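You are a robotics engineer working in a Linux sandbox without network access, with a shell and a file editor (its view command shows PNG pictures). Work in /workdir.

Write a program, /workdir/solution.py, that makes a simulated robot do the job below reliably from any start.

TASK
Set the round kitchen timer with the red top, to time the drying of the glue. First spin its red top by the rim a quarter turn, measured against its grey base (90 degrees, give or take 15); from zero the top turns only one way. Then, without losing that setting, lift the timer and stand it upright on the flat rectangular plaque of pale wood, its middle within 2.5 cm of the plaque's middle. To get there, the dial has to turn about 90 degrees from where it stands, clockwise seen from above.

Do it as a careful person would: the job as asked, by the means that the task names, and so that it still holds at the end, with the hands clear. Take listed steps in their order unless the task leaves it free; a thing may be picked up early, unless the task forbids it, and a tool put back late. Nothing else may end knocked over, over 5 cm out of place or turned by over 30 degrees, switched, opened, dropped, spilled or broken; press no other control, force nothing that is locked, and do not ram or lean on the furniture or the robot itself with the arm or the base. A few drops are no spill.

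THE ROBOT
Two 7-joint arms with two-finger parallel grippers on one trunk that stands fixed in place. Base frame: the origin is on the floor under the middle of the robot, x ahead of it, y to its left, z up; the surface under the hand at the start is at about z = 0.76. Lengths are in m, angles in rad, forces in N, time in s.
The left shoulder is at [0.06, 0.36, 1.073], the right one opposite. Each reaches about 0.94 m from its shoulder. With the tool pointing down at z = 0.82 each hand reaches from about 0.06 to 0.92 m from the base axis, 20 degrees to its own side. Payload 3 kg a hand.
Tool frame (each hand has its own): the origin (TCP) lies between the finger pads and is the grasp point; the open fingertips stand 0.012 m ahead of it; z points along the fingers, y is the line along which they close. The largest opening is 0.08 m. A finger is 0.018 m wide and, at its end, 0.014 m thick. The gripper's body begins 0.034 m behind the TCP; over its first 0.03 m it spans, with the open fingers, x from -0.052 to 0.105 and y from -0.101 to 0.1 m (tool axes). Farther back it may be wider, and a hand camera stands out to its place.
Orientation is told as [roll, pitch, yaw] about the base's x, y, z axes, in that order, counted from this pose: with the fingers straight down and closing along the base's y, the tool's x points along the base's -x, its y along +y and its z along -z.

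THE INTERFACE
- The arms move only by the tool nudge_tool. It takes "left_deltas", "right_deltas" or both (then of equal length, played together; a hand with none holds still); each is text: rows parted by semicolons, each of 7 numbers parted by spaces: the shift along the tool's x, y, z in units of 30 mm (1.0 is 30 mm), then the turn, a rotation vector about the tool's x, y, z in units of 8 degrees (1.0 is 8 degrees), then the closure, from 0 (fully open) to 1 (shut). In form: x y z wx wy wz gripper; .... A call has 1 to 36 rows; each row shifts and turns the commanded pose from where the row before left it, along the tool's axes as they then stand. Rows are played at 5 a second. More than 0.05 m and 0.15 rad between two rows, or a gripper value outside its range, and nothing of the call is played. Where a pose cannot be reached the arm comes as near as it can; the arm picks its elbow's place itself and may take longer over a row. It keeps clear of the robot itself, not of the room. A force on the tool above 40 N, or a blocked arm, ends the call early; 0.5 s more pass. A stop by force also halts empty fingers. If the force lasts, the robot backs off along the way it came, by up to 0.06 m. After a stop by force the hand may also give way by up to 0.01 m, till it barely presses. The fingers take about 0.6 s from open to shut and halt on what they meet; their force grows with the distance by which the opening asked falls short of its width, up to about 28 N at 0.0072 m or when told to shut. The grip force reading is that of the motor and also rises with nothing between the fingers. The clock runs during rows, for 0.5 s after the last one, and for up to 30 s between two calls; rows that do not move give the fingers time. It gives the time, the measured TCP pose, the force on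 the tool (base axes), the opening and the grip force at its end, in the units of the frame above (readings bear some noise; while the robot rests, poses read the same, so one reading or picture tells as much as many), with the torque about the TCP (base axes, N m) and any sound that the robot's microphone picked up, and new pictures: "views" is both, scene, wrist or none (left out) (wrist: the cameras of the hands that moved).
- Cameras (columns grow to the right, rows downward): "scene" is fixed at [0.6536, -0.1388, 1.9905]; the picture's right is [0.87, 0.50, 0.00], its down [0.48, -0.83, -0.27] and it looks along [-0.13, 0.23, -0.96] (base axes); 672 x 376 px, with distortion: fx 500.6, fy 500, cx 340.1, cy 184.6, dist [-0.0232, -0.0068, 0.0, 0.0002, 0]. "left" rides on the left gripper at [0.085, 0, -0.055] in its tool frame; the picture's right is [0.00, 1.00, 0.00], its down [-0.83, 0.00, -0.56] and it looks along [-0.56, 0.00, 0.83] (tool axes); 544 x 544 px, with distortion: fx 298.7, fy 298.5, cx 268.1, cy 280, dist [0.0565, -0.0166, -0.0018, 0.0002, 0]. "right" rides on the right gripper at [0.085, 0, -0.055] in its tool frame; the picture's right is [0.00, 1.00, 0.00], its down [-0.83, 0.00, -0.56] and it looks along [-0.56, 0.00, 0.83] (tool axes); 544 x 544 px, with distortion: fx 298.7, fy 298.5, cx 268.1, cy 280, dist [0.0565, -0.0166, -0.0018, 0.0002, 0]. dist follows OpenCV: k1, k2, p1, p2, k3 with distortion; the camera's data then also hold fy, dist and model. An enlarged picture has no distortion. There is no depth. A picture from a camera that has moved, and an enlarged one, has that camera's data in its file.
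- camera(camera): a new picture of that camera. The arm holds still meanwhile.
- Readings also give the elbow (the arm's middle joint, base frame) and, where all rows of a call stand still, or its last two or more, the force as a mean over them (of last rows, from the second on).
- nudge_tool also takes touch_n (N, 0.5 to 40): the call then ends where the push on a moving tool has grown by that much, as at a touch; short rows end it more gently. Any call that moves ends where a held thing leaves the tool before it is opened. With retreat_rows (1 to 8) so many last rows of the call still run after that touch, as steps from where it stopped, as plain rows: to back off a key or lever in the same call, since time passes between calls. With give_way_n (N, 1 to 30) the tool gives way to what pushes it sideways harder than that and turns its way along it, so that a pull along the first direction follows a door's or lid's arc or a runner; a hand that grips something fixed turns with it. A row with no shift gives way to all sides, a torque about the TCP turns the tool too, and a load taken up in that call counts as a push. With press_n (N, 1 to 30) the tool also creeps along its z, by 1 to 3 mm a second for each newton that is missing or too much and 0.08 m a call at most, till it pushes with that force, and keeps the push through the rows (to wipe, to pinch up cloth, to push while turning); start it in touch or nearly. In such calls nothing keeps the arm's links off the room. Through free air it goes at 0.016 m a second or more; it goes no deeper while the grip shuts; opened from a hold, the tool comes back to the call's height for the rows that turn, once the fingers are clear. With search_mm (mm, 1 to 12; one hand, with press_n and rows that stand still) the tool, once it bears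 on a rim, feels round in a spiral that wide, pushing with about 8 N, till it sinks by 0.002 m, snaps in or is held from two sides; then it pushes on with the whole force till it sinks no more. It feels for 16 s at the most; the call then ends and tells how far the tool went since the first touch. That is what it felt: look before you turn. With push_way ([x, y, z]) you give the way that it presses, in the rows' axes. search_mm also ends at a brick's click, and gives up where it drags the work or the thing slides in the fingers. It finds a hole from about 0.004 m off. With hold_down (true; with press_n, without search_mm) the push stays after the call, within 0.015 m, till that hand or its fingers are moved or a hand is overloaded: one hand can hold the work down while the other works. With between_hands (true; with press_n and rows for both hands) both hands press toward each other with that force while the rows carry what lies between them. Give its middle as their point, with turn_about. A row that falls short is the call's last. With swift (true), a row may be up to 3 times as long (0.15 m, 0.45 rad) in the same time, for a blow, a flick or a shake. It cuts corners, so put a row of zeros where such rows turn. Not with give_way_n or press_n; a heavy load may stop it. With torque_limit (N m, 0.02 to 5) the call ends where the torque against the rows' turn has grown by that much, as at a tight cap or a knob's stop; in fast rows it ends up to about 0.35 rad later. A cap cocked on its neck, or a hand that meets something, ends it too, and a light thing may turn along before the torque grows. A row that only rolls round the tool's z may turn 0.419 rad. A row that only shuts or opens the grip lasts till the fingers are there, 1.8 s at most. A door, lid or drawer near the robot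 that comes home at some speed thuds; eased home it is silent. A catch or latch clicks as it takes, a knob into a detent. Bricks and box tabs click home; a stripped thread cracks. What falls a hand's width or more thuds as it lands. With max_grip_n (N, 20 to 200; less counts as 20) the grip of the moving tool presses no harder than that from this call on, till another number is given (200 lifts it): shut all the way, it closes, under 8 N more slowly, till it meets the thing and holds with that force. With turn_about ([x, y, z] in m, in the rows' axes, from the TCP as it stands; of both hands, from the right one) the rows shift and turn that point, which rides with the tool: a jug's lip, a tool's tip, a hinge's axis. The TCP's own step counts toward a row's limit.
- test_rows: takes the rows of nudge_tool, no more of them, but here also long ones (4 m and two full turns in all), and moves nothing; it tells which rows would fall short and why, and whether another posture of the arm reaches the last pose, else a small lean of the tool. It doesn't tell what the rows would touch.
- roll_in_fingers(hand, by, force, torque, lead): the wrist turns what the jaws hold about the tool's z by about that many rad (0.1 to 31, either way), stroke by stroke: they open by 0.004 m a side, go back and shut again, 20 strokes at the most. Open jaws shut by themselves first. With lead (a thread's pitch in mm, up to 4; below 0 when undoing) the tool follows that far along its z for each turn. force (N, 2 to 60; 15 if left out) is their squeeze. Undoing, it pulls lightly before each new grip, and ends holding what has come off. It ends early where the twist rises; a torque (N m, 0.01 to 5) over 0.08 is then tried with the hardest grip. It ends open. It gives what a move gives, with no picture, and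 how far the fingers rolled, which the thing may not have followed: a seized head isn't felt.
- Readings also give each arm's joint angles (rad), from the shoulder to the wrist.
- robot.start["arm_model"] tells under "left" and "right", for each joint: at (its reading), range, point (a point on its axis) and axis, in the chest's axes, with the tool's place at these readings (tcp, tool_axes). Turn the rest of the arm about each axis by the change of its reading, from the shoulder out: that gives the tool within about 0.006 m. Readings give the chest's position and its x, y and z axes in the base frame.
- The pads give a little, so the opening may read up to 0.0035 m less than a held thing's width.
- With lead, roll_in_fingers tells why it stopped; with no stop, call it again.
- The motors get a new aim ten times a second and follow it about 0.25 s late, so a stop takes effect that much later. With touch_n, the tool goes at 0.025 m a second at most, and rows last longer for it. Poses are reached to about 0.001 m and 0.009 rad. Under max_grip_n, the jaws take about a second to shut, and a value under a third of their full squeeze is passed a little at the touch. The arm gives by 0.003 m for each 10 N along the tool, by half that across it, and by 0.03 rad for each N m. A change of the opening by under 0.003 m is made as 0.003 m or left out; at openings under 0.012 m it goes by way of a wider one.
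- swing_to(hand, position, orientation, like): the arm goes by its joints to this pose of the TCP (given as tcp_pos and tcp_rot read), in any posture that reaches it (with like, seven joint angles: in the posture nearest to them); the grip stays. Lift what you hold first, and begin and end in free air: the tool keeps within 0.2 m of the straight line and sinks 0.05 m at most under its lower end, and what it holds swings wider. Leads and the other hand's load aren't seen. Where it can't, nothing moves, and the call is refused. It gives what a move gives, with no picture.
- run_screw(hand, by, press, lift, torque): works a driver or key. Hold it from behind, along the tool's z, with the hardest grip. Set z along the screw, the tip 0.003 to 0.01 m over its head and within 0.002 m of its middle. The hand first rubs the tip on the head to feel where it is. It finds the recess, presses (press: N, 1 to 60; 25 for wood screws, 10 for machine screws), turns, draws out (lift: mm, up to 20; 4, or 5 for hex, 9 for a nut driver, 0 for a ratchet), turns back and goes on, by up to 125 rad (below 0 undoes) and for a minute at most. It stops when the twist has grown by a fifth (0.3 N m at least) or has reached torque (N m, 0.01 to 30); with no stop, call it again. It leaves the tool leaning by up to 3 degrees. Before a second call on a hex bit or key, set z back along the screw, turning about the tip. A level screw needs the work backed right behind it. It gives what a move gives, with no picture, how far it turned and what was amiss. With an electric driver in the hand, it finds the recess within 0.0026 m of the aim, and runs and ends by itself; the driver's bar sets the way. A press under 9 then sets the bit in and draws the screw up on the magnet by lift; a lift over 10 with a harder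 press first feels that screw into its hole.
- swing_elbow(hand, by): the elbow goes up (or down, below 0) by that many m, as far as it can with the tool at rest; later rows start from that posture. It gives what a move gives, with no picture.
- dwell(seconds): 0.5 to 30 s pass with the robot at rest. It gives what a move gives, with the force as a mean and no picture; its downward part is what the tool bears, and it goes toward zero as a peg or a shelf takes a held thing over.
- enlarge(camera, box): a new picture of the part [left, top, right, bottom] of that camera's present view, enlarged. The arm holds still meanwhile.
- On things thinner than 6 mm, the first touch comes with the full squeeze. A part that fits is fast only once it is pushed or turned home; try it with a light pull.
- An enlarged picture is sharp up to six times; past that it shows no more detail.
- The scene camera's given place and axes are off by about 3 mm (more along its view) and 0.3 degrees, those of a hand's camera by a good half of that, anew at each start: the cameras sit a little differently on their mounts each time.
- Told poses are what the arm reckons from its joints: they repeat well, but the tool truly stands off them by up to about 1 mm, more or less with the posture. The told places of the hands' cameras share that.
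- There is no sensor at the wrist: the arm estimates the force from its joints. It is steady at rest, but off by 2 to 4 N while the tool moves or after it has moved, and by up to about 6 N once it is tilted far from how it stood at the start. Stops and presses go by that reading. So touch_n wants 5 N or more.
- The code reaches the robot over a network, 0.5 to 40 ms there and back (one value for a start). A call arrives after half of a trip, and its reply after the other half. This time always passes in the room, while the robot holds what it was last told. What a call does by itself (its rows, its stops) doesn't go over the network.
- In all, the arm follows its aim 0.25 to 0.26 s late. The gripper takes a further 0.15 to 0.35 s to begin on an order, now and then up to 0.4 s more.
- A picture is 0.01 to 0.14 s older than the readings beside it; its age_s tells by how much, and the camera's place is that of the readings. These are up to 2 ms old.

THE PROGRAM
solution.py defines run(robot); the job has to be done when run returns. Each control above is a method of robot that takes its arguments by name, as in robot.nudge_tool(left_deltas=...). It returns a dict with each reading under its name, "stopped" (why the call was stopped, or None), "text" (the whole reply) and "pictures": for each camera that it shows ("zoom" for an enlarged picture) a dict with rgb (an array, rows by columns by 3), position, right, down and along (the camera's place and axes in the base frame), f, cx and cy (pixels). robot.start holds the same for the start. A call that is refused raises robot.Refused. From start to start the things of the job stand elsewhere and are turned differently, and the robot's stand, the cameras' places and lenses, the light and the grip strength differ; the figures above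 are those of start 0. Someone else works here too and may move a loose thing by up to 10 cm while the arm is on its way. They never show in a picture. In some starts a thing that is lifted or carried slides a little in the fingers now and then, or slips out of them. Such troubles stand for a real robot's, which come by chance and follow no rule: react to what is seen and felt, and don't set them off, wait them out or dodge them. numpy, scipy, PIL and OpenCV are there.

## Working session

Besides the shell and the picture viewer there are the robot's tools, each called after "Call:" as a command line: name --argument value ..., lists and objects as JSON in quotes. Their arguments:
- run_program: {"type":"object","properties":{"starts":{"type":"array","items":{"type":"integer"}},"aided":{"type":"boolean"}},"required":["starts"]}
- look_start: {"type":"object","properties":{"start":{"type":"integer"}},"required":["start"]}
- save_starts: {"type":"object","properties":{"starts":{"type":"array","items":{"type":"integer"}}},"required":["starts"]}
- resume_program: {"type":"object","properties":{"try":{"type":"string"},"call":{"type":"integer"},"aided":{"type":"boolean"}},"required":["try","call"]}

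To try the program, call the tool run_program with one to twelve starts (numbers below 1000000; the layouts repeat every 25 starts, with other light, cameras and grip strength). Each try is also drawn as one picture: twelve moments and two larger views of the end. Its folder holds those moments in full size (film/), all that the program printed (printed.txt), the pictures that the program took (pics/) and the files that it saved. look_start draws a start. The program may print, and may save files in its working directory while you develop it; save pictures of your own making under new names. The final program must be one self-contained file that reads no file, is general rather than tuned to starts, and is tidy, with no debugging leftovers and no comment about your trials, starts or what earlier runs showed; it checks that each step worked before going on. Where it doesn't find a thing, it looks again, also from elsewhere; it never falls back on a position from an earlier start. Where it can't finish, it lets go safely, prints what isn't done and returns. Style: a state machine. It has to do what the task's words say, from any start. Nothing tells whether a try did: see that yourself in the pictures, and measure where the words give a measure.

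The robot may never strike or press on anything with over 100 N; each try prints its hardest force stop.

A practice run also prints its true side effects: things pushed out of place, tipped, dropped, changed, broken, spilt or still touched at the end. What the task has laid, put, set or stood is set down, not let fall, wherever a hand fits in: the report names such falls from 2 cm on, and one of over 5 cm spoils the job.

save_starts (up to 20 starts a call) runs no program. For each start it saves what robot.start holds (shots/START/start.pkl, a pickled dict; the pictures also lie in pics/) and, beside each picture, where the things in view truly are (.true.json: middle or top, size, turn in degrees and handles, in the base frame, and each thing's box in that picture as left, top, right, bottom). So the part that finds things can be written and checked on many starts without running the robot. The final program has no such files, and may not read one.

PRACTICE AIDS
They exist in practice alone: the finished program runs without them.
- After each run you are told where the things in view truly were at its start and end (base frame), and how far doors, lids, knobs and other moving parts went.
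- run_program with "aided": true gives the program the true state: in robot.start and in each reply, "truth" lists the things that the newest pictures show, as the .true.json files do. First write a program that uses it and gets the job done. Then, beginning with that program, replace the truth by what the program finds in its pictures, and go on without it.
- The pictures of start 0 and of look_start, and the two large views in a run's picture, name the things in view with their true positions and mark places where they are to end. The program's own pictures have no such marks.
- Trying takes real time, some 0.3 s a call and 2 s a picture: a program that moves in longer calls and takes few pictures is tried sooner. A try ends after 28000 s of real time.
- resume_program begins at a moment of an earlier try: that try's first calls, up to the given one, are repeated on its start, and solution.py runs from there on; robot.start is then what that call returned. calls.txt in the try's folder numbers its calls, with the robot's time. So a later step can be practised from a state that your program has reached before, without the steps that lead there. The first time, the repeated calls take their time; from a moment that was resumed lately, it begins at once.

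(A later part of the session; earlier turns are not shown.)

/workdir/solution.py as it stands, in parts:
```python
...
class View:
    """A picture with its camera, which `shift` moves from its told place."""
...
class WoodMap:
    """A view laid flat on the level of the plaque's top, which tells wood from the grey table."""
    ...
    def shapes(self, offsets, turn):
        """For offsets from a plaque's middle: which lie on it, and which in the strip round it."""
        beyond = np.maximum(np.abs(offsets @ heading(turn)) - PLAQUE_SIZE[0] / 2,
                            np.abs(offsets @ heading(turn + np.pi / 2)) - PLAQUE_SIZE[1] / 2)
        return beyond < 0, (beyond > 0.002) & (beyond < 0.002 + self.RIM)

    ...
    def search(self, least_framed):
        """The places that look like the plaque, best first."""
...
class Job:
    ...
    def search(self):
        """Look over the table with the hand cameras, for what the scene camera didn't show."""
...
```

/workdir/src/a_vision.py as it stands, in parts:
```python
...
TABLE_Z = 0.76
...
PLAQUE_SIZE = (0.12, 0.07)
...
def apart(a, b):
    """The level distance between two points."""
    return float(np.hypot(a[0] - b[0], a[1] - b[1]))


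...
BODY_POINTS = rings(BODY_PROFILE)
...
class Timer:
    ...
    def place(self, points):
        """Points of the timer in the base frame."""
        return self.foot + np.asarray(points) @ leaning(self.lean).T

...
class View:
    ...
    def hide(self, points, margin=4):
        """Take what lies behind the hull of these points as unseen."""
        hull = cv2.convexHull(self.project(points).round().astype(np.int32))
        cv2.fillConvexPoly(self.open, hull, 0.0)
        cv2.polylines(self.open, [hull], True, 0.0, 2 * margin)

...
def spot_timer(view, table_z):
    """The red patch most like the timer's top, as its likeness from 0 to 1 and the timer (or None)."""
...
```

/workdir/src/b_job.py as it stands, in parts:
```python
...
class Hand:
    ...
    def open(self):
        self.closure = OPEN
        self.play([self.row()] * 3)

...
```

View /workdir/runs/023_start213/film.png

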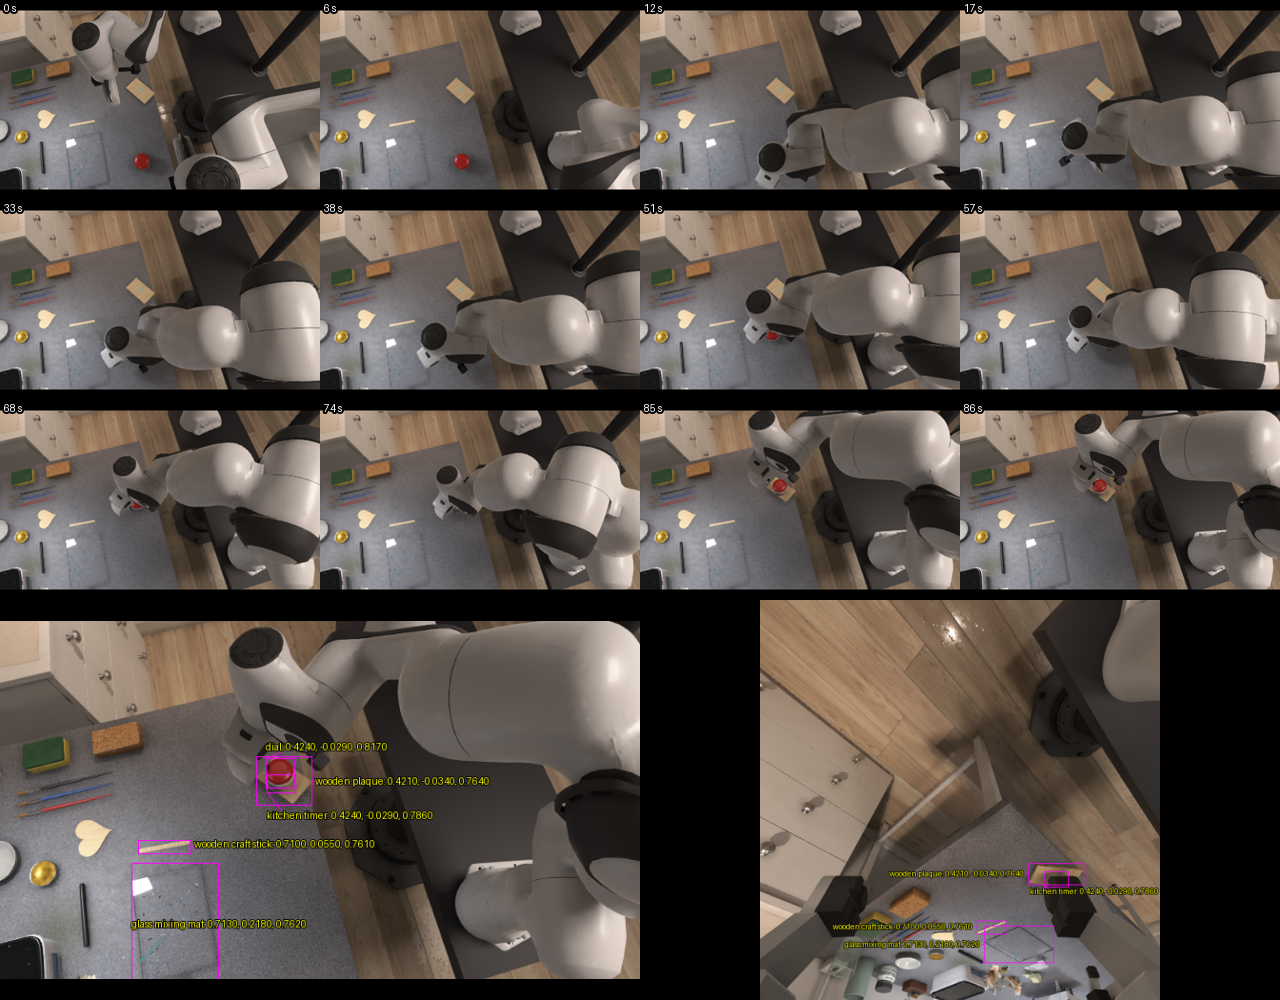

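Call:
run_program --starts '[300,301,302,303,304,305,306,307,308,309,310,311]' --aided false

```text
start 300: the program ran to its end; ended at 84 s after 64 calls; force stops 0; side effects: none; picture: runs/024_start300/film.png
truly, at the start (base frame, m): dial middle [0.581, 0.292, 0.808], turned to 0.0 degrees (shut 0.0, open 355.0); kitchen timer middle [0.581, 0.292, 0.777], turned -124.0 degrees; wooden plaque middle [0.465, -0.042, 0.764], turned 173.0 degrees; wooden craft stick middle [0.76, 0.105, 0.761], turned -4.0 degrees; low spacer block middle [0.763, 0.401, 0.768], turned -97.0 degrees; glass mixing mat middle [0.763, 0.268, 0.762], turned -90.0 degrees
truly, at the end (base frame, m): dial middle [0.581, 0.292, 0.808], turned to 0.0 degrees (shut 0.0, open 355.0); kitchen timer middle [0.581, 0.292, 0.777], turned -124.0 degrees; wooden plaque middle [0.465, -0.042, 0.764], turned 173.0 degrees
truly, parts that move: dial turns from 0 (shut) to 355 (open) degrees: 0 at the start, 0 to 0 on the way, 0 at the end
Not done: the dial is not set to a quarter turn.
Not done: the timer is not seen to stand on the middle of the plaque.

start 301: the program ran to its end; ended at 78 s after 67 calls; force stops 0; side effects: none; picture: runs/024_start301/film.png
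truly, at the start (base frame, m): dial middle [0.461, 0.021, 0.808], turned to 0.0 degrees (shut 0.0, open 355.0); kitchen timer middle [0.461, 0.021, 0.777], turned 163.0 degrees; wooden plaque middle [0.468, -0.149, 0.764], turned 132.0 degrees; glass mixing mat middle [0.663, 0.218, 0.762], turned -90.0 degrees; low spacer block middle [0.663, 0.351, 0.768], turned -97.0 degrees; sanding block middle [0.73, -0.23, 0.775], turned 0.0 degrees; wooden craft stick middle [0.66, 0.055, 0.761], turned -4.0 degrees; vintage label card middle [0.72, 0.412, 0.76], turned -91.0 degrees; sprig of pearl buds middle [0.8, 0.324, 0.765], turned -90.0 degrees; rolled paper rose middle [0.819, 0.331, 0.768], turned -90.0 degrees; white daisy middle [0.767, 0.425, 0.769], turned -90.0 degrees; coral ranunculus middle [0.756, 0.455, 0.777], turned -90.0 degrees; peach daisy middle [0.846, 0.304, 0.784], turned -90.0 degrees; black fine-liner pen middle [0.843, 0.165, 0.765], turned 180.0 degrees; white rosebud middle [0.846, 0.342, 0.774], turned -90.0 degrees; pen cap middle [0.844, 0.11, 0.765], turned 180.0 degrees
truly, at the end (base frame, m): dial middle [0.465, -0.15, 0.817], turned to 95.9 degrees (shut 0.0, open 355.0); kitchen timer middle [0.465, -0.15, 0.786], turned 165.0 degrees; wooden plaque middle [0.468, -0.149, 0.764], turned 132.0 degrees; sanding block middle [0.73, -0.23, 0.775], turned 0.0 degrees; wooden craft stick middle [0.66, 0.055, 0.761], turned -4.0 degrees; large wooden heart middle [0.809, -0.01, 0.761], turned -85.0 degrees; art brush middle [0.87, -0.156, 0.765], turned 0.0 degrees
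truly, parts that move: dial turns from 0 (shut) to 355 (open) degrees: 0 at the start, 0 to 99.9 on the way, 95.9 at the end
Done: the dial reads 97 degrees, and the timer stands 5 mm from the middle of the plaque.

start 302: the program ran to its end; ended at 99 s after 77 calls; force stops 0; side effects: none; picture: runs/024_start302/film.png
truly, at the start (base frame, m): dial middle [0.513, 0.145, 0.808], turned to 0.0 degrees (shut 0.0, open 355.0); kitchen timer middle [0.513, 0.145, 0.777], turned 24.0 degrees; wooden plaque middle [0.526, -0.094, 0.764], turned 141.0 degrees; sanding block middle [0.83, -0.23, 0.775], turned 0.0 degrees; wooden craft stick middle [0.76, 0.055, 0.761], turned -4.0 degrees; low spacer block middle [0.763, 0.351, 0.768], turned -97.0 degrees; glass mixing mat middle [0.763, 0.218, 0.762], turned -90.0 degrees; vintage label card middle [0.82, 0.411, 0.76], turned -91.0 degrees; large wooden heart middle [0.909, -0.01, 0.761], turned -85.0 degrees
truly, at the end (base frame, m): dial middle [0.526, -0.094, 0.817], turned to 89.0 degrees (shut 0.0, open 355.0); kitchen timer middle [0.526, -0.094, 0.786], turned 23.0 degrees; wooden plaque middle [0.526, -0.094, 0.764], turned 141.0 degrees; wooden craft stick middle [0.76, 0.055, 0.761], turned -4.0 degrees; sanding block middle [0.83, -0.23, 0.775], turned 0.0 degrees; glass mixing mat middle [0.763, 0.218, 0.762], turned -90.0 degrees
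truly, parts that move: dial turns from 0 (shut) to 355 (open) degrees: 0 at the start, 0 to 102.4 on the way, 89 at the end
Done: the dial reads 90 degrees, and the timer stands 2 mm from the middle of the plaque.

start 303: the program ran to its end; ended at 89 s after 81 calls; force stops 0; side effects: none; picture: runs/024_start303/film.png
truly, at the start (base frame, m): dial middle [0.402, 0.185, 0.808], turned to 0.0 degrees (shut 0.0, open 355.0); kitchen timer middle [0.402, 0.185, 0.777], turned -136.0 degrees; wooden plaque middle [0.577, -0.124, 0.764], turned 33.0 degrees; sanding block middle [0.78, -0.18, 0.775], turned 0.0 degrees; glass mixing mat middle [0.713, 0.268, 0.762], turned -90.0 degrees; wooden craft stick middle [0.71, 0.105, 0.761], turned -4.0 degrees; low spacer block middle [0.713, 0.401, 0.768], turned -97.0 degrees; art brush middle [0.92, -0.106, 0.765], turned 0.0 degrees; sponge middle [0.95, -0.185, 0.776]; large wooden heart middle [0.859, 0.04, 0.761], turned -85.0 degrees; art brush middle [0.92, -0.078, 0.765], turned 0.0 degrees; art brush middle [0.92, -0.05, 0.765], turned 0.0 degrees
truly, at the end (base frame, m): dial middle [0.576, -0.124, 0.817], turned to 91.7 degrees (shut 0.0, open 355.0); kitchen timer middle [0.576, -0.124, 0.786], turned -136.0 degrees; wooden plaque middle [0.577, -0.124, 0.764], turned 33.0 degrees; sanding block middle [0.78, -0.18, 0.775], turned 0.0 degrees; wooden craft stick middle [0.71, 0.105, 0.761], turned -4.0 degrees; large wooden heart middle [0.859, 0.04, 0.761], turned -85.0 degrees; art brush middle [0.92, -0.106, 0.765], turned 0.0 degrees; art brush middle [0.92, -0.078, 0.765], turned 0.0 degrees; art brush middle [0.92, -0.05, 0.765], turned 0.0 degrees; sponge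 middle [0.95, -0.185, 0.776]
truly, parts that move: dial turns from 0 (shut) to 355 (open) degrees: 0 at the start, 0 to 96.5 on the way, 91.7 at the end
Done: the dial reads 92 degrees, and the timer stands 2 mm from the middle of the plaque.

start 304: the program ran to its end; ended at 102 s after 82 calls; force stops 0; side effects: none; picture: runs/024_start304/film.png
truly, at the start (base frame, m): dial middle [0.472, 0.03, 0.808], turned to 0.0 degrees (shut 0.0, open 355.0); kitchen timer middle [0.472, 0.03, 0.777], turned 158.0 degrees; wooden plaque middle [0.545, -0.099, 0.764], turned 54.0 degrees; glass mixing mat middle [0.713, 0.218, 0.762], turned -90.0 degrees; sanding block middle [0.78, -0.23, 0.775], turned 0.0 degrees; low spacer block middle [0.713, 0.351, 0.768], turned -97.0 degrees; wooden craft stick middle [0.71, 0.055, 0.761], turned -4.0 degrees; vintage label card middle [0.77, 0.412, 0.76], turned -91.0 degrees; white daisy middle [0.817, 0.425, 0.769], turned -90.0 degrees; sprig of pearl buds middle [0.85, 0.324, 0.765], turned -90.0 degrees; rolled paper rose middle [0.869, 0.331, 0.768], turned -90.0 degrees
truly, at the end (base frame, m): dial middle [0.544, -0.099, 0.817], turned to 85.4 degrees (shut 0.0, open 355.0); kitchen timer middle [0.544, -0.099, 0.786], turned 155.0 degrees; wooden plaque middle [0.545, -0.098, 0.764], turned 54.0 degrees; wooden craft stick middle [0.71, 0.055, 0.761], turned -4.0 degrees; sanding block middle [0.78, -0.23, 0.775], turned 0.0 degrees; large wooden heart middle [0.859, -0.01, 0.761], turned -85.0 degrees; glass mixing mat middle [0.713, 0.218, 0.762], turned -90.0 degrees; art brush middle [0.92, -0.128, 0.765], turned 0.0 degrees; art brush middle [0.92, -0.1, 0.765], turned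 0.0 degrees; art brush middle [0.92, -0.156, 0.765], turned 0.0 degrees
truly, parts that move: dial turns from 0 (shut) to 355 (open) degrees: 0 at the start, 0 to 96.3 on the way, 85.4 at the end
Done: the dial reads 86 degrees, and the timer stands 2 mm from the middle of the plaque.

start 305: the program ran to its end; ended at 68 s after 60 calls; force stops 0; side effects: none; picture: runs/024_start305/film.png
truly, at the start (base frame, m): dial middle [0.495, 0.313, 0.808], turned to 0.0 degrees (shut 0.0, open 355.0); kitchen timer middle [0.495, 0.313, 0.777], turned -137.0 degrees; wooden plaque middle [0.553, -0.072, 0.764], turned 14.0 degrees; wooden craft stick middle [0.76, 0.105, 0.761], turned -4.0 degrees; sanding block middle [0.83, -0.18, 0.775], turned 0.0 degrees
truly, at the end (base frame, m): dial middle [0.556, -0.071, 0.817], turned to 94.6 degrees (shut 0.0, open 355.0); kitchen timer middle [0.556, -0.071, 0.786], turned -143.0 degrees; wooden plaque middle [0.553, -0.072, 0.764], turned 14.0 degrees; wooden craft stick middle [0.76, 0.105, 0.761], turned -4.0 degrees; sanding block middle [0.83, -0.18, 0.775], turned 0.0 degrees; large wooden heart middle [0.909, 0.04, 0.761], turned -85.0 degrees; glass mixing mat middle [0.763, 0.268, 0.762], turned -90.0 degrees
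truly, parts that move: dial turns from 0 (shut) to 355 (open) degrees: 0 at the start, 0 to 97.3 on the way, 94.6 at the end
Done: the dial reads 95 degrees, and the timer stands 1 mm from the middle of the plaque.

start 306: the program ran to its end; ended at 65 s after 66 calls; force stops 0; side effects: none; picture: runs/024_start306/film.png
truly, at the start (base frame, m): dial middle [0.494, 0.307, 0.808], turned to 0.0 degrees (shut 0.0, open 355.0); kitchen timer middle [0.494, 0.307, 0.777], turned -177.0 degrees; wooden plaque middle [0.525, -0.037, 0.764], turned 36.0 degrees; low spacer block middle [0.663, 0.401, 0.768], turned -97.0 degrees; wooden craft stick middle [0.66, 0.105, 0.761], turned -4.0 degrees; vintage label card middle [0.72, 0.462, 0.76], turned -91.0 degrees; large wooden heart middle [0.809, 0.04, 0.761], turned -85.0 degrees; glass mixing mat middle [0.663, 0.268, 0.762], turned -90.0 degrees; coral ranunculus middle [0.756, 0.505, 0.777], turned -90.0 degrees; sanding block middle [0.73, -0.18, 0.775], turned 0.0 degrees; white daisy middle [0.767, 0.475, 0.769], turned -90.0 degrees; art brush middle [0.87, -0.05, 0.765], turned 0.0 degrees; art brush middle [0.87, -0.078, 0.765], turned 0.0 degrees; pen cap middle [0.844, 0.16, 0.765], turned -180.0 degrees; sprig of pearl buds middle [0.8, 0.374, 0.765], turned -90.0 degrees; tall support block middle [0.754, 0.689, 0.853], turned -90.0 degrees
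truly, at the end (base frame, m): dial middle [0.525, -0.037, 0.817], turned to 95.1 degrees (shut 0.0, open 355.0); kitchen timer middle [0.525, -0.037, 0.786], turned -179.0 degrees; wooden plaque middle [0.525, -0.037, 0.764], turned 36.0 degrees; wooden craft stick middle [0.66, 0.105, 0.761], turned -4.0 degrees; sanding block middle [0.73, -0.18, 0.775], turned 0.0 degrees; large wooden heart middle [0.809, 0.04, 0.761], turned -85.0 degrees; glass mixing mat middle [0.663, 0.268, 0.762], turned -90.0 degrees; art brush middle [0.87, -0.05, 0.765], turned 0.0 degrees; art brush middle [0.87, -0.078, 0.765], turned 0.0 degrees; art brush middle [0.87, -0.106, 0.765], turned 0.0 degrees; pen cap middle [0.844, 0.16, 0.765], turned -180.0 degrees; sponge middle [0.9, -0.185, 0.776]; black fine-liner pen middle [0.843, 0.215, 0.765], turned -180.0 degrees; tin of gilding wax middle [0.92, 0.1, 0.768], turned -90.0 degrees
truly, parts that move: dial turns from 0 (shut) to 355 (open) degrees: 0 at the start, 0 to 97.7 on the way, 95.1 at the end
Done: the dial reads 96 degrees, and the timer stands 1 mm from the middle of the plaque.

start 307: the program ran to its end; ended at 120 s after 111 calls; force stops 0; side effects: none; picture: runs/024_start307/film.png
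truly, at the start (base frame, m): dial middle [0.533, 0.218, 0.808], turned to 0.0 degrees (shut 0.0, open 355.0); kitchen timer middle [0.533, 0.218, 0.777], turned -31.0 degrees; wooden plaque middle [0.633, -0.05, 0.764], turned -32.0 degrees; low spacer block middle [0.763, 0.351, 0.768], turned -97.0 degrees; glass mixing mat middle [0.763, 0.218, 0.762], turned -90.0 degrees; wooden craft stick middle [0.76, 0.055, 0.761], turned -4.0 degrees; vintage label card middle [0.82, 0.411, 0.76], turned -91.0 degrees; coral ranunculus middle [0.856, 0.455, 0.777], turned -90.0 degrees
truly, at the end (base frame, m): dial middle [0.63, -0.049, 0.817], turned to 85.3 degrees (shut 0.0, open 355.0); kitchen timer middle [0.63, -0.049, 0.786], turned -43.0 degrees; wooden plaque middle [0.633, -0.051, 0.764], turned -32.0 degrees; wooden craft stick middle [0.76, 0.055, 0.761], turned -4.0 degrees; sanding block middle [0.83, -0.23, 0.775], turned 0.0 degrees; glass mixing mat middle [0.763, 0.218, 0.762], turned -90.0 degrees; large wooden heart middle [0.909, -0.01, 0.761], turned -85.0 degrees; pen cap middle [0.944, 0.11, 0.765], turned 180.0 degrees; art brush middle [0.97, -0.1, 0.765], turned 0.0 degrees; art brush middle [0.97, -0.128, 0.765], turned 0.0 degrees; art brush middle [0.97, -0.156, 0.765], turned 0.0 degrees; black fine-liner pen middle [0.943, 0.165, 0.765], turned 180.0 degrees
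truly, parts that move: dial turns from 0 (shut) to 355 (open) degrees: 0 at the start, 0 to 94.1 on the way, 85.3 at the end
Done: the dial reads 86 degrees, and the timer stands 2 mm from the middle of the plaque.

start 308: the program ran to its end; ended at 57 s after 57 calls; force stops 0; side effects: none; picture: runs/024_start308/film.png
truly, at the start (base frame, m): dial middle [0.46, 0.198, 0.808], turned to 0.0 degrees (shut 0.0, open 355.0); kitchen timer middle [0.46, 0.198, 0.777], turned 36.0 degrees; wooden plaque middle [0.584, -0.134, 0.764], turned 132.0 degrees; low spacer block middle [0.713, 0.351, 0.768], turned -97.0 degrees; glass mixing mat middle [0.713, 0.218, 0.762], turned -90.0 degrees; vintage label card middle [0.77, 0.412, 0.76], turned -91.0 degrees; coral ranunculus middle [0.806, 0.455, 0.777], turned -90.0 degrees; white daisy middle [0.817, 0.425, 0.769], turned -90.0 degrees; sanding block middle [0.78, -0.23, 0.775], turned 0.0 degrees; sprig of pearl buds middle [0.85, 0.324, 0.765], turned -90.0 degrees; wooden craft stick middle [0.71, 0.055, 0.761], turned -4.0 degrees; rolled paper rose middle [0.869, 0.331, 0.768], turned -90.0 degrees; white rosebud middle [0.896, 0.342, 0.774], turned -90.0 degrees; peach daisy middle [0.896, 0.304, 0.784], turned -90.0 degrees; peach daisy middle [0.898, 0.418, 0.777], turned -90.0 degrees; tall support block middle [0.805, 0.639, 0.853], turned -90.0 degrees
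truly, at the end (base frame, m): dial middle [0.582, -0.133, 0.817], turned to 96.2 degrees (shut 0.0, open 355.0); kitchen timer middle [0.582, -0.133, 0.786], turned 33.0 degrees; wooden plaque middle [0.585, -0.134, 0.764], turned 132.0 degrees; sanding block middle [0.78, -0.23, 0.775], turned 0.0 degrees; wooden craft stick middle [0.71, 0.055, 0.761], turned -4.0 degrees; large wooden heart middle [0.859, -0.01, 0.761], turned -85.0 degrees; art brush middle [0.92, -0.156, 0.765], turned 0.0 degrees; art brush middle [0.92, -0.128, 0.765], turned 0.0 degrees; art brush middle [0.92, -0.1, 0.765], turned 0.0 degrees; glass mixing mat middle [0.713, 0.218, 0.762], turned -90.0 degrees; pen cap middle [0.894, 0.11, 0.765], turned 180.0 degrees
truly, parts that move: dial turns from 0 (shut) to 355 (open) degrees: 0 at the start, 0 to 98.7 on the way, 96.2 at the end
Done: the dial reads 97 degrees, and the timer stands 4 mm from the middle of the plaque.

start 309: the program ran to its end; ended at 64 s after 59 calls; force stops 0; side effects: none; picture: runs/024_start309/film.png
truly, at the start (base frame, m): dial middle [0.468, -0.007, 0.808], turned to 0.0 degrees (shut 0.0, open 355.0); kitchen timer middle [0.468, -0.007, 0.777], turned -83.0 degrees; wooden plaque middle [0.561, 0.057, 0.764], turned 89.0 degrees; glass mixing mat middle [0.763, 0.218, 0.762], turned -90.0 degrees; low spacer block middle [0.763, 0.351, 0.768], turned -97.0 degrees; sanding block middle [0.83, -0.23, 0.775], turned 0.0 degrees; vintage label card middle [0.82, 0.412, 0.76], turned -91.0 degrees; wooden craft stick middle [0.76, 0.055, 0.761], turned -4.0 degrees; sprig of pearl buds middle [0.9, 0.324, 0.765], turned -90.0 degrees; white daisy middle [0.867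, 0.425, 0.769], turned -90.0 degrees; coral ranunculus middle [0.856, 0.455, 0.777], turned -90.0 degrees; rolled paper rose middle [0.919, 0.331, 0.768], turned -90.0 degrees; peach daisy middle [0.946, 0.304, 0.784], turned -90.0 degrees; white rosebud middle [0.946, 0.342, 0.774], turned -90.0 degrees; black fine-liner pen middle [0.943, 0.165, 0.765], turned -180.0 degrees; peach daisy middle [0.948, 0.418, 0.777], turned -90.0 degrees
truly, at the end (base frame, m): dial middle [0.561, 0.055, 0.817], turned to 94.1 degrees (shut 0.0, open 355.0); kitchen timer middle [0.561, 0.055, 0.786], turned -89.0 degrees; wooden plaque middle [0.561, 0.057, 0.764], turned 89.0 degrees; wooden craft stick middle [0.76, 0.055, 0.761], turned -4.0 degrees; glass mixing mat middle [0.763, 0.218, 0.762], turned -90.0 degrees; low spacer block middle [0.763, 0.351, 0.768], turned -97.0 degrees; large wooden heart middle [0.909, -0.01, 0.761], turned -85.0 degrees; pen cap middle [0.944, 0.11, 0.765], turned -180.0 degrees; black fine-liner pen middle [0.943, 0.165, 0.765], turned -180.0 degrees; sanding block middle [0.83, -0.23, 0.775], turned 0.0 degrees
truly, parts that move: dial turns from 0 (shut) to 355 (open) degrees: 0 at the start, 0 to 97.1 on the way, 94.1 at the end
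Done: the dial reads 95 degrees, and the timer stands 6 mm from the middle of the plaque.

start 310: the program ran to its end; ended at 150 s after 113 calls; force stops 0; side effects: none; picture: runs/024_start310/film.png
truly, at the start (base frame, m): dial middle [0.462, 0.213, 0.808], turned to 0.0 degrees (shut 0.0, open 355.0); kitchen timer middle [0.462, 0.213, 0.777], turned -145.0 degrees; wooden plaque middle [0.65, -0.14, 0.764], turned -44.0 degrees; glass mixing mat middle [0.763, 0.268, 0.762], turned -90.0 degrees; wooden craft stick middle [0.76, 0.105, 0.761], turned -4.0 degrees; low spacer block middle [0.763, 0.401, 0.768], turned -97.0 degrees; sanding block middle [0.83, -0.18, 0.775], turned 0.0 degrees
truly, at the end (base frame, m): dial middle [0.649, -0.141, 0.817], turned to 87.3 degrees (shut 0.0, open 355.0); kitchen timer middle [0.649, -0.141, 0.786], turned -151.0 degrees; wooden plaque middle [0.651, -0.14, 0.764], turned -44.0 degrees; sanding block middle [0.83, -0.18, 0.775], turned 0.0 degrees; wooden craft stick middle [0.76, 0.105, 0.761], turned -4.0 degrees; large wooden heart middle [0.909, 0.04, 0.761], turned -85.0 degrees; art brush middle [0.97, -0.106, 0.765], turned 0.0 degrees; art brush middle [0.97, -0.078, 0.765], turned 0.0 degrees; sponge middle [1.0, -0.185, 0.776]; art brush middle [0.97, -0.05, 0.765], turned 0.0 degrees
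truly, parts that move: dial turns from 0 (shut) to 355 (open) degrees: 0 at the start, 0 to 99 on the way, 87.3 at the end
Done: the dial reads 88 degrees, and the timer stands 2 mm from the middle of the plaque.

start 311: the program ran to its end; ended at 56 s after 55 calls; force stops 0; side effects: none; picture: runs/024_start311/film.png
truly, at the start (base frame, m): dial middle [0.46, 0.143, 0.808], turned to 0.0 degrees (shut 0.0, open 355.0); kitchen timer middle [0.46, 0.143, 0.777], turned -164.0 degrees; wooden plaque middle [0.426, -0.049, 0.764], turned -88.0 degrees; sanding block middle [0.78, -0.23, 0.775], turned 0.0 degrees; wooden craft stick middle [0.71, 0.055, 0.761], turned -4.0 degrees; glass mixing mat middle [0.713, 0.218, 0.762], turned -90.0 degrees; low spacer block middle [0.713, 0.351, 0.768], turned -97.0 degrees; large wooden heart middle [0.859, -0.01, 0.761], turned -85.0 degrees
truly, at the end (base frame, m): dial middle [0.424, -0.049, 0.817], turned to 93.8 degrees (shut 0.0, open 355.0); kitchen timer middle [0.424, -0.049, 0.786], turned -172.0 degrees; wooden plaque middle [0.426, -0.049, 0.764], turned -88.0 degrees; wooden craft stick middle [0.71, 0.055, 0.761], turned -4.0 degrees; glass mixing mat middle [0.713, 0.218, 0.762], turned -90.0 degrees; sanding block middle [0.78, -0.23, 0.775], turned 0.0 degrees
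truly, parts that move: dial turns from 0 (shut) to 355 (open) degrees: 0 at the start, 0 to 95.7 on the way, 93.8 at the end
Done: the dial reads 94 degrees, and the timer stands 3 mm from the middle of the plaque.
```

Call:
run_program --starts '[324]' --aided false

```text
start 324: the program ran to its end; ended at 98 s after 81 calls; force stops 0; side effects: none; picture: runs/025_start324/film.png
truly, at the start (base frame, m): dial middle [0.357, 0.061, 0.808], turned to 0.0 degrees (shut 0.0, open 355.0); kitchen timer middle [0.357, 0.061, 0.777], turned -173.0 degrees; wooden plaque middle [0.503, -0.128, 0.764], turned -35.0 degrees; low spacer block middle [0.663, 0.351, 0.768], turned -97.0 degrees; glass mixing mat middle [0.663, 0.218, 0.762], turned -90.0 degrees; sanding block middle [0.73, -0.23, 0.775], turned 0.0 degrees; vintage label card middle [0.72, 0.412, 0.76], turned -91.0 degrees; sprig of pearl buds middle [0.8, 0.324, 0.765], turned -90.0 degrees; white daisy middle [0.767, 0.425, 0.769], turned -90.0 degrees; coral ranunculus middle [0.756, 0.455, 0.777], turned -90.0 degrees; rolled paper rose middle [0.819, 0.331, 0.768], turned -90.0 degrees; peach daisy middle [0.846, 0.304, 0.784], turned -90.0 degrees; white rosebud middle [0.846, 0.342, 0.774], turned -90.0 degrees; wooden craft stick middle [0.66, 0.055, 0.761], turned -4.0 degrees; peach daisy middle [0.848, 0.418, 0.777], turned -90.0 degrees; black fine-liner pen middle [0.843, 0.165, 0.765], turned -180.0 degrees
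truly, at the end (base frame, m): dial middle [0.505, -0.13, 0.817], turned to 94.3 degrees (shut 0.0, open 355.0); kitchen timer middle [0.505, -0.13, 0.786], turned 179.0 degrees; wooden plaque middle [0.504, -0.128, 0.764], turned -35.0 degrees; wooden craft stick middle [0.66, 0.055, 0.761], turned -4.0 degrees; large wooden heart middle [0.809, -0.01, 0.761], turned -85.0 degrees; art brush middle [0.87, -0.128, 0.765], turned 0.0 degrees; art brush middle [0.87, -0.156, 0.765], turned 0.0 degrees; art brush middle [0.87, -0.1, 0.765], turned 0.0 degrees; glass mixing mat middle [0.663, 0.218, 0.762], turned -90.0 degrees
truly, parts that move: dial turns from 0 (shut) to 355 (open) degrees: 0 at the start, 0 to 100.8 on the way, 94.3 at the end
Done: the dial reads 95 degrees, and the timer stands 2 mm from the middle of the plaque.
```

```bash
cd /workdir && ls runs/024_start300/pics | grep png | tr '\n' ' '; awk '{printf "%s:%s%s ", $1, $2, substr($4,1,1)}' runs/024_start300/calls.txt; python3 - <<'E'
from PIL import Image
import glob
d='runs/024_start300/pics/'
fs=sorted(glob.glob(d+'*.png'))[3:9]
W=Image.new('RGB',(544*3,544*2))
for i,f in enumerate(fs):
    im=Image.open(f); im.thumbnail((544,544)); W.paste(im,((i%3)*544,(i//3)*544)); print(f)
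W.save('pics/s300.png')
E
```

```text
000_left.png 000_right.png 000_scene.png 004_scene.png 006_left.png 009_left.png 011_left.png 013_left.png 017_right.png 019_right.png 022_right.png 024_right.png 029_scene.png 031_left.png 034_left.png 036_left.png 038_left.png 042_right.png 044_right.png 047_right.png 049_right.png 054_scene.png 056_left.png 058_left.png 061_left.png 063_left.png 067_right.png 069_right.png 072_right.png 074_right.png 1:2.0n 2:5.5n 3:5.5c 4:8.2n 5:8.2c 6:10.6n 7:10.7c 8:12.7n 9:12.7c 10:15.2n 11:15.2c 12:18.1n 13:20.4n 14:20.4c 15:22.8n 16:22.9c 17:24.7n 18:24.7c 19:27.3n 20:27.3c 21:30.3n 22:31.2n 23:32.2n 24:32.2c 25:34.6n 26:34.7c 27:37.3n 28:37.3c 29:39.3n 30:39.3c 31:41.7n 32:41.8c 33:44.7n 34:46.9n 35:46.9c 36:49.3n 37:49.4c 38:51.4n 39:51.4c 40:54.0n 41:54.0c 42:56.8n 43:57.8n 44:58.7n 45:58.8c 46:61.2n 47:61.2c 48:63.6n 49:63.7c 50:65.7n 51:65.7c 52:68.1n 53:68.2c 54:71.0n 55:73.1n 56:73.2c 57:75.6n 58:75.7c 59:77.8n 60:77.9c 61:80.3n 62:80.3c 63:83.2n 64:84.3n runs/024_start300/pics/004_scene.png
runs/024_start300/pics/006_left.png
runs/024_start300/pics/009_left.png
runs/024_start300/pics/011_left.png
runs/024_start300/pics/013_left.png
runs/024_start300/pics/017_right.png
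```

View /workdir/pics/s300.png

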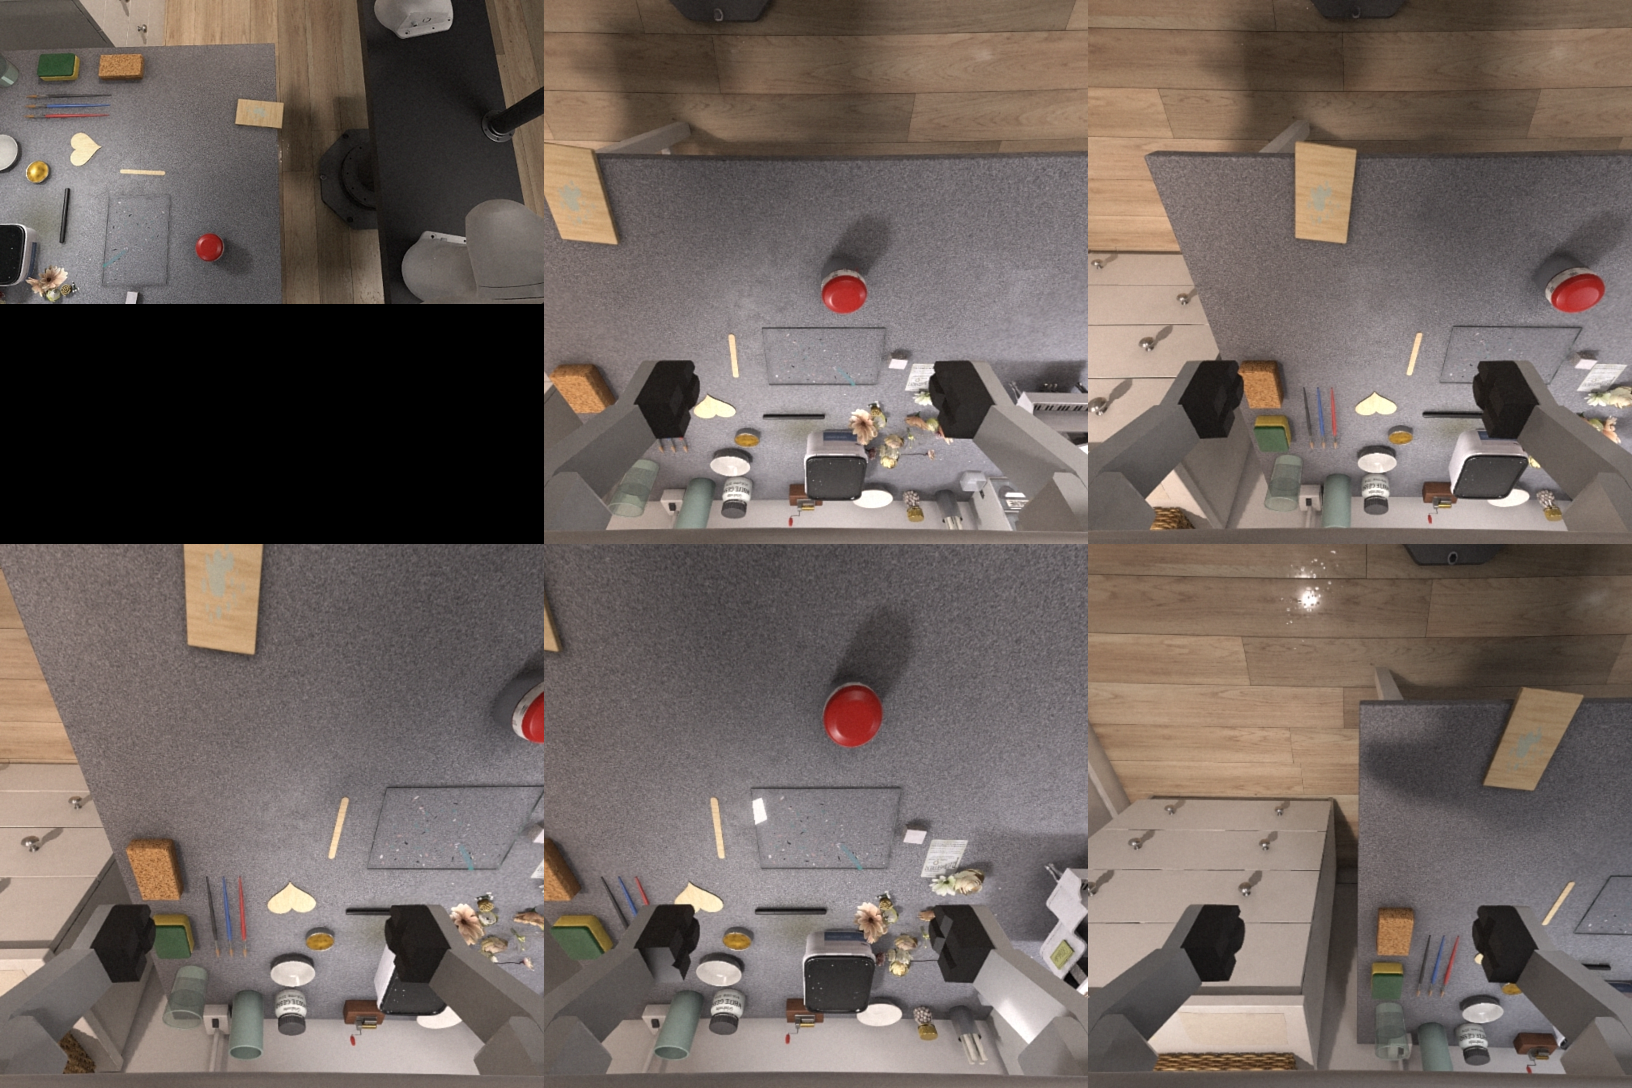

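```bash
cd /workdir && cat > dbg.py <<'E'
import json, glob, numpy as np, sys
from PIL import Image
import solution as S
def load(p):
    j=json.load(open(p[:-3]+'json')); j['rgb']=np.array(Image.open(p).convert('RGB')); return S.View(j)
def why(w, middle, turn):
    inside, rim = w.shapes(w.grid - middle, turn)
    cells = np.prod(S.PLAQUE_SIZE) / w.step ** 2
    a,b,c = w.framed[inside].sum()/cells, w.seen[inside].sum()/cells, w.framed[rim].mean()
    i, r = inside & w.seen, rim & w.seen
    t = r & (w.wood<0.5)
    R,G,B = np.median(w.colour[i],0)-np.median(w.colour[t],0)
    return f'framed {a:.2f} seen {b:.2f} rimfr {c:.2f} G {G:.2f} G-B {G-B:.2f} R-G {R-G:.2f} q {w.wood[i].mean()-w.wood[r].mean():.2f}'
if __name__=='__main__':
    ims=[]
    for n in ('004_scene','009_left','017_right','019_right'):
        v=load(f'runs/024_start300/pics/{n}.png')
        w=S.WoodMap(v,np.array([0.55,0,0.769]),(0.4,0.7),0.004)
        print(n, why(w,np.array([0.465,-0.042,0.769]),np.radians(173)), [(p.middle.round(3),round(p.quality,2)) for p in w.search(0.7)])
        ims.append(np.dstack([w.wood*255,w.framed*80,w.seen*80]).astype(np.uint8))
    Image.fromarray(np.vstack([np.hstack(ims[:2]),np.hstack(ims[2:])])).resize((1400,800),0).save('pics/dbg300.png')
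E
python3 dbg.py; cat data.py | head -60; ls shots | wc -l; sed -n 1,80p tv8.py
```

```text
004_scene framed 0.58 seen 0.58 rimfr 0.68 G 0.52 G-B 0.22 R-G 0.07 q 0.90 []
009_left framed 0.71 seen 0.71 rimfr 0.75 G 0.51 G-B 0.24 R-G 0.07 q 0.94 []
017_right framed 0.68 seen 0.68 rimfr 0.72 G 0.54 G-B 0.26 R-G 0.11 q 0.89 []
019_right framed 0.71 seen 0.71 rimfr 0.74 G 0.52 G-B 0.24 R-G 0.08 q 0.96 []
import pickle,json,glob,numpy as np,cv2
from lib import *
def start(i):
    s=pickle.load(open(f'shots/{i}/start.pkl','rb'));T={}
    for c in ('scene','left','right'):
        for t in json.load(open(f'shots/{i}/pics/000_{c}.true.json'))['things']: T[t['name']]=t
    return s,T
def load(path):
    p=json.load(open(path[:-4]+'.json'))
    p={k:(np.array(v) if isinstance(v,list) else v) for k,v in p.items()}
    p['rgb']=cv2.imread(path)[...,::-1].copy();return p
40
import pickle,sys
exec(open('src/a_vision.py').read())
ims=[]
for f in sys.argv[1:]:
    vd,last,lf,r=pickle.load(open(f,'rb'));v=View.__new__(View);v.__dict__=vd;last=Plaque(**last)
    w=WoodMap(v,last.middle,(0.22,0.22),0.002)
    a=v.sample(v.rgb,w.grid)[...,::-1].copy()
    b=np.dstack([w.wood*255,w.wood*255,np.maximum(w.wood*255,~w.seen*60+~w.framed*60)]).astype(np.uint8)
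    S=w.search(lf);print(f,[(np.round((q.middle-last.middle)[:2]*1000),round(q.quality,2)) for q in S],w.refine(last))
    for q in S[:1]:
        ins,rim=w.shapes(w.grid-q.middle,q.turn);b[rim,1]=128
    ims.append(np.vstack([cv2.resize(v.rgb[...,::-1],(220,220)),a[:220,:220],b[:220,:220]]))
cv2.imwrite('pics/wm.png',cv2.resize(np.hstack(ims),None,fx=1.4,fy=1.4))
```

View /workdir/pics/dbg300.png

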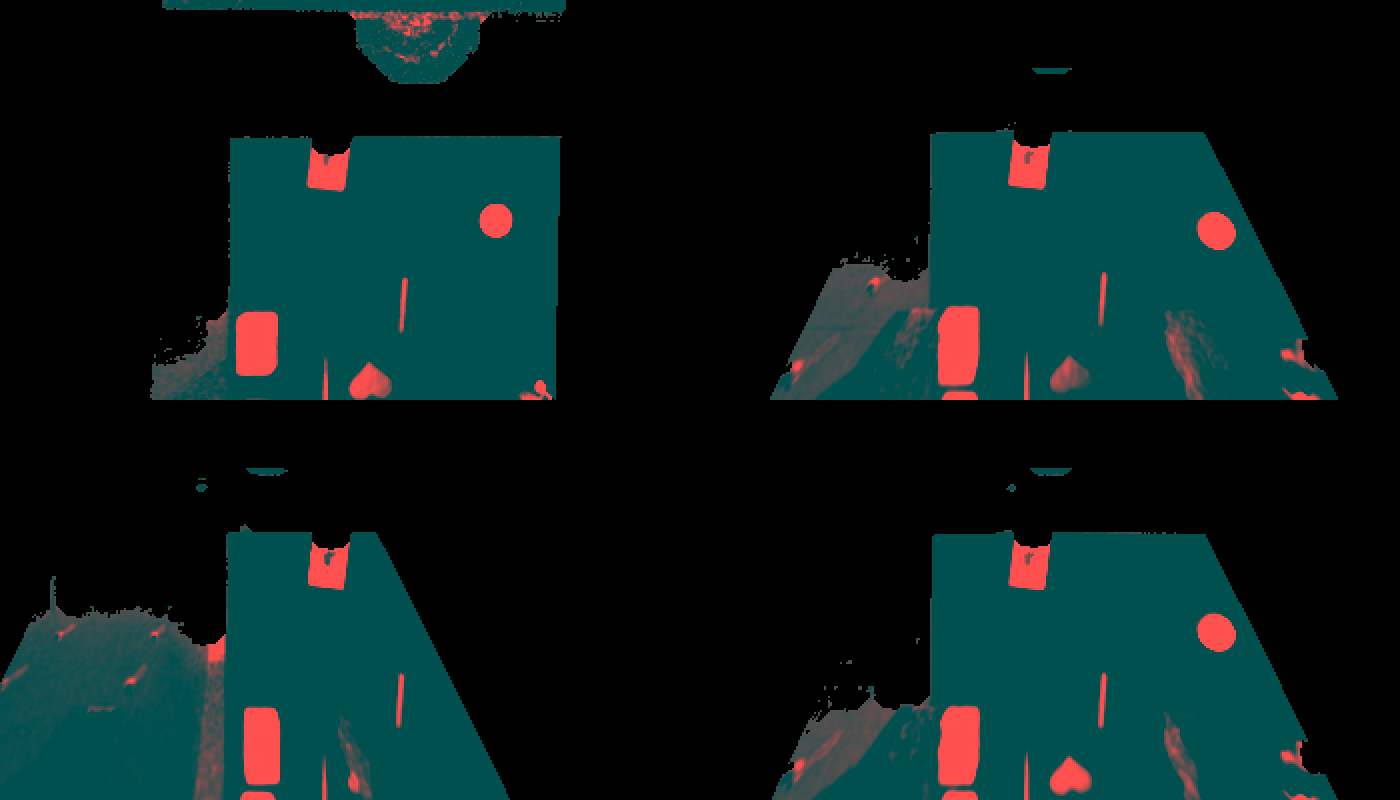

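```bash
cd /workdir && cat > tv9.py <<'E'
import sys, glob, json, re, numpy as np, cv2
from multiprocessing import Pool
exec(open('src/a_vision.py').read())
from PIL import Image
def load(p):
    j=json.load(open(p[:-3]+'json')); j['rgb']=np.array(Image.open(p).convert('RGB')); return View(j)
TR={}
for d in glob.glob('shots/*'):
    i=int(d.split('/')[1])
    for c in ('scene','left','right'):
        for t in json.load(open(f'{d}/pics/000_{c}.true.json'))['things']:
            if t['name']=='wooden plaque': TR[i%25]=(np.array(t['centre'][:2]+[0.769]),np.radians(t['yaw']))
def square(self, wooden):
    radius = 0.65 * PLAQUE_SIZE[1] / self.step
    cores = cv2.distanceTransform(cv2.medianBlur(np.uint8(wooden), 3), cv2.DIST_C, 3) > radius
    return wooden & (cv2.distanceTransform(np.uint8(~cores), cv2.DIST_C, 3) < radius + 2)
mode=sys.argv[1]; LF=float(sys.argv[2])
if mode=='square': WoodMap.floor=square
def one(a):
    p,n=a
    v=load(p); m,turn=TR[n%25]
    l,t=spot_timer(v,TABLE_Z)
    if l>0.5: v.hide(t.place(BODY_POINTS),2)
    if 'scene' in p: w=WoodMap(v,np.array([0.55,0,0.769]),(0.4,0.7),0.004)
    else: w=WoodMap(v,m,(0.22,0.22),0.002)
    f=w.search(LF)
    ins,rim=w.shapes(w.grid-m,turn)
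    true=[q for q in f if apart(q.middle,m)<0.02]; false=[q for q in f if apart(q.middle,m)>=0.02]
    return p,n,w.framed[ins].mean(),w.framed[rim].mean(),(true[0].quality if true else 0),(apart(true[0].middle,m)*1000 if true else -1),[(q.middle[:2].round(2).tolist(),round(q.quality,2)) for q in false]
jobs=[]
for d in sorted(glob.glob('runs/*')):
    k,n=map(int,re.findall(r'\d+',d))
    if k<9 or k in (17,18,19,20,21): continue
    fs=sorted(f for f in glob.glob(d+'/pics/*.png') if not f.split('/')[-1].startswith('000'))
    if len(fs)>1 and 'scene' in fs[0]:
        jobs.append((fs[0],n))
        if d not in('runs/024_start300','runs/014_start13'): jobs.append((fs[1],n))
with Pool(8) as P: R=P.map(one,jobs)
for kind in (True,False):
    r=[x for x in R if ('scene' in x[0])==kind]
    print('scene' if kind else 'close',len(r),'missed',sum(x[4]==0 for x in r),'min q',np.sort([round(x[4],2) for x in r])[:6],'max err',np.sort([round(x[5],1) for x in r])[-4:],'framed',np.sort([round(x[2],2) for x in r])[:8],'rim',np.sort([round(x[3],2) for x in r])[:5])
    for x in r:
        if x[6] or x[4]<0.76: print('   ',x[0],np.round(x[2:6],2),x[6])
E
nproc; time python3 tv9.py disc 0.7; python3 tv9.py square 0.7;  python3 tv9.py square 0.55
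```

```text
2
scene 81 missed 2 min q [0.   0.   0.74 0.77 0.81 0.86] max err [ 9.4  9.8  9.8 11. ] framed [0.58 0.69 0.87 0.87 0.91 0.91 0.91 0.94] rim [0.68 0.73 0.79 0.79 0.83]
    runs/011_start49/pics/004_scene.png [1.   1.   0.93 1.  ] [([0.29, -0.01], 0.68)]
    runs/012_start49/pics/004_scene.png [1.   1.   0.93 1.  ] [([0.29, -0.01], 0.68)]
    runs/014_start20/pics/004_scene.png [1.   1.   0.92 4.47] [([0.89, 0.0], 0.63)]
    runs/015_start100/pics/004_scene.png [ 0.69  0.73  0.   -1.  ] []
    runs/015_start109/pics/004_scene.png [1.   1.   0.94 5.83] [([0.38, 0.06], 0.69)]
    runs/023_start212/pics/004_scene.png [1.   1.   0.74 2.  ] []
    runs/024_start300/pics/004_scene.png [ 0.58  0.68  0.   -1.  ] []
close 79 missed 1 min q [0.   0.87 0.89 0.89 0.9  0.9 ] max err [4.5 4.5 4.5 4.5] framed [0.54 0.76 0.76 0.96 0.99 1.   1.   1.  ] rim [0.56 0.74 0.74 0.83 0.89]
    runs/015_start100/pics/006_left.png [ 0.54  0.56  0.   -1.  ] []
scene 81 missed 0 min q [0.74 0.77 0.81 0.86 0.88 0.88] max err [ 9.4  9.8  9.8 11. ] framed [0.78 0.86 0.86 0.88 0.97 0.98 0.98 0.98] rim [0.69 0.73 0.78 0.78 0.84]
    runs/011_start49/pics/004_scene.png [1.   1.   0.93 1.  ] [([0.28, 0.01], 0.62)]
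    runs/012_start49/pics/004_scene.png [1.   1.   0.93 1.  ] [([0.28, 0.01], 0.62)]
    runs/014_start20/pics/004_scene.png [1.   1.   0.92 4.47] [([0.89, 0.0], 0.63)]
    runs/015_start109/pics/004_scene.png [1.   1.   0.94 5.83] [([0.38, 0.04], 0.64)]
    runs/023_start212/pics/004_scene.png [1.   1.   0.74 2.  ] []
close 79 missed 1 min q [0.   0.82 0.83 0.87 0.9  0.9 ] max err [4.5 4.5 4.5 4.5] framed [0.48 0.91 0.91 0.97 0.98 0.98 0.98 0.98] rim [0.56 0.81 0.81 0.84 0.89]
    runs/015_start100/pics/006_left.png [ 0.48  0.56  0.   -1.  ] []
scene 81 missed 0 min q [0.74 0.77 0.81 0.86 0.88 0.88] max err [ 9.4  9.8  9.8 11. ] framed [0.78 0.86 0.86 0.88 0.97 0.98 0.98 0.98] rim [0.69 0.73 0.78 0.78 0.84]
    runs/011_start49/pics/004_scene.png [1.   1.   0.93 1.  ] [([0.2, -0.19], 0.83), ([0.28, 0.01], 0.62)]
    runs/011_start50/pics/004_scene.png [0.86 0.78 0.91 6.08] [([0.93, 0.04], 0.76)]
    runs/012_start49/pics/004_scene.png [1.   1.   0.93 1.  ] [([0.2, -0.19], 0.83), ([0.28, 0.01], 0.62)]
    runs/012_start62/pics/004_scene.png [0.98 0.87 0.91 4.47] [([0.23, -0.1], 0.66)]
    runs/013_start50/pics/004_scene.png [0.86 0.78 0.91 6.08] [([0.93, 0.04], 0.76)]
    runs/014_start18/pics/004_scene.png [1.   1.   0.91 7.28] [([0.94, -0.06], 0.79)]
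    runs/014_start20/pics/004_scene.png [1.   1.   0.92 4.47] [([0.89, 0.0], 0.63)]
    runs/015_start103/pics/004_scene.png [1.   1.   0.92 3.  ] [([0.34, 0.19], 0.86)]
    runs/015_start105/pics/004_scene.png [1.   1.   0.92 5.  ] [([0.93, 0.04], 0.76)]
    runs/015_start109/pics/004_scene.png [1.   1.   0.94 5.83] [([0.38, 0.04], 0.64)]
    runs/023_start212/pics/004_scene.png [1.   1.   0.74 2.  ] []
    runs/024_start300/pics/004_scene.png [0.78 0.69 0.88 5.39] [([0.94, 0.02], 0.71)]
    runs/024_start310/pics/004_scene.png [1.   1.   0.92 0.  ] [([0.94, 0.02], 0.73)]
close 79 missed 1 min q [0.   0.82 0.83 0.87 0.9  0.9 ] max err [4.5 4.5 4.5 4.5] framed [0.48 0.91 0.91 0.97 0.98 0.98 0.98 0.98] rim [0.56 0.81 0.81 0.84 0.89]
    runs/015_start100/pics/006_left.png [ 0.48  0.56  0.   -1.  ] []
real	0m23.925s
user	0m44.951s
sys	0m1.253s
```

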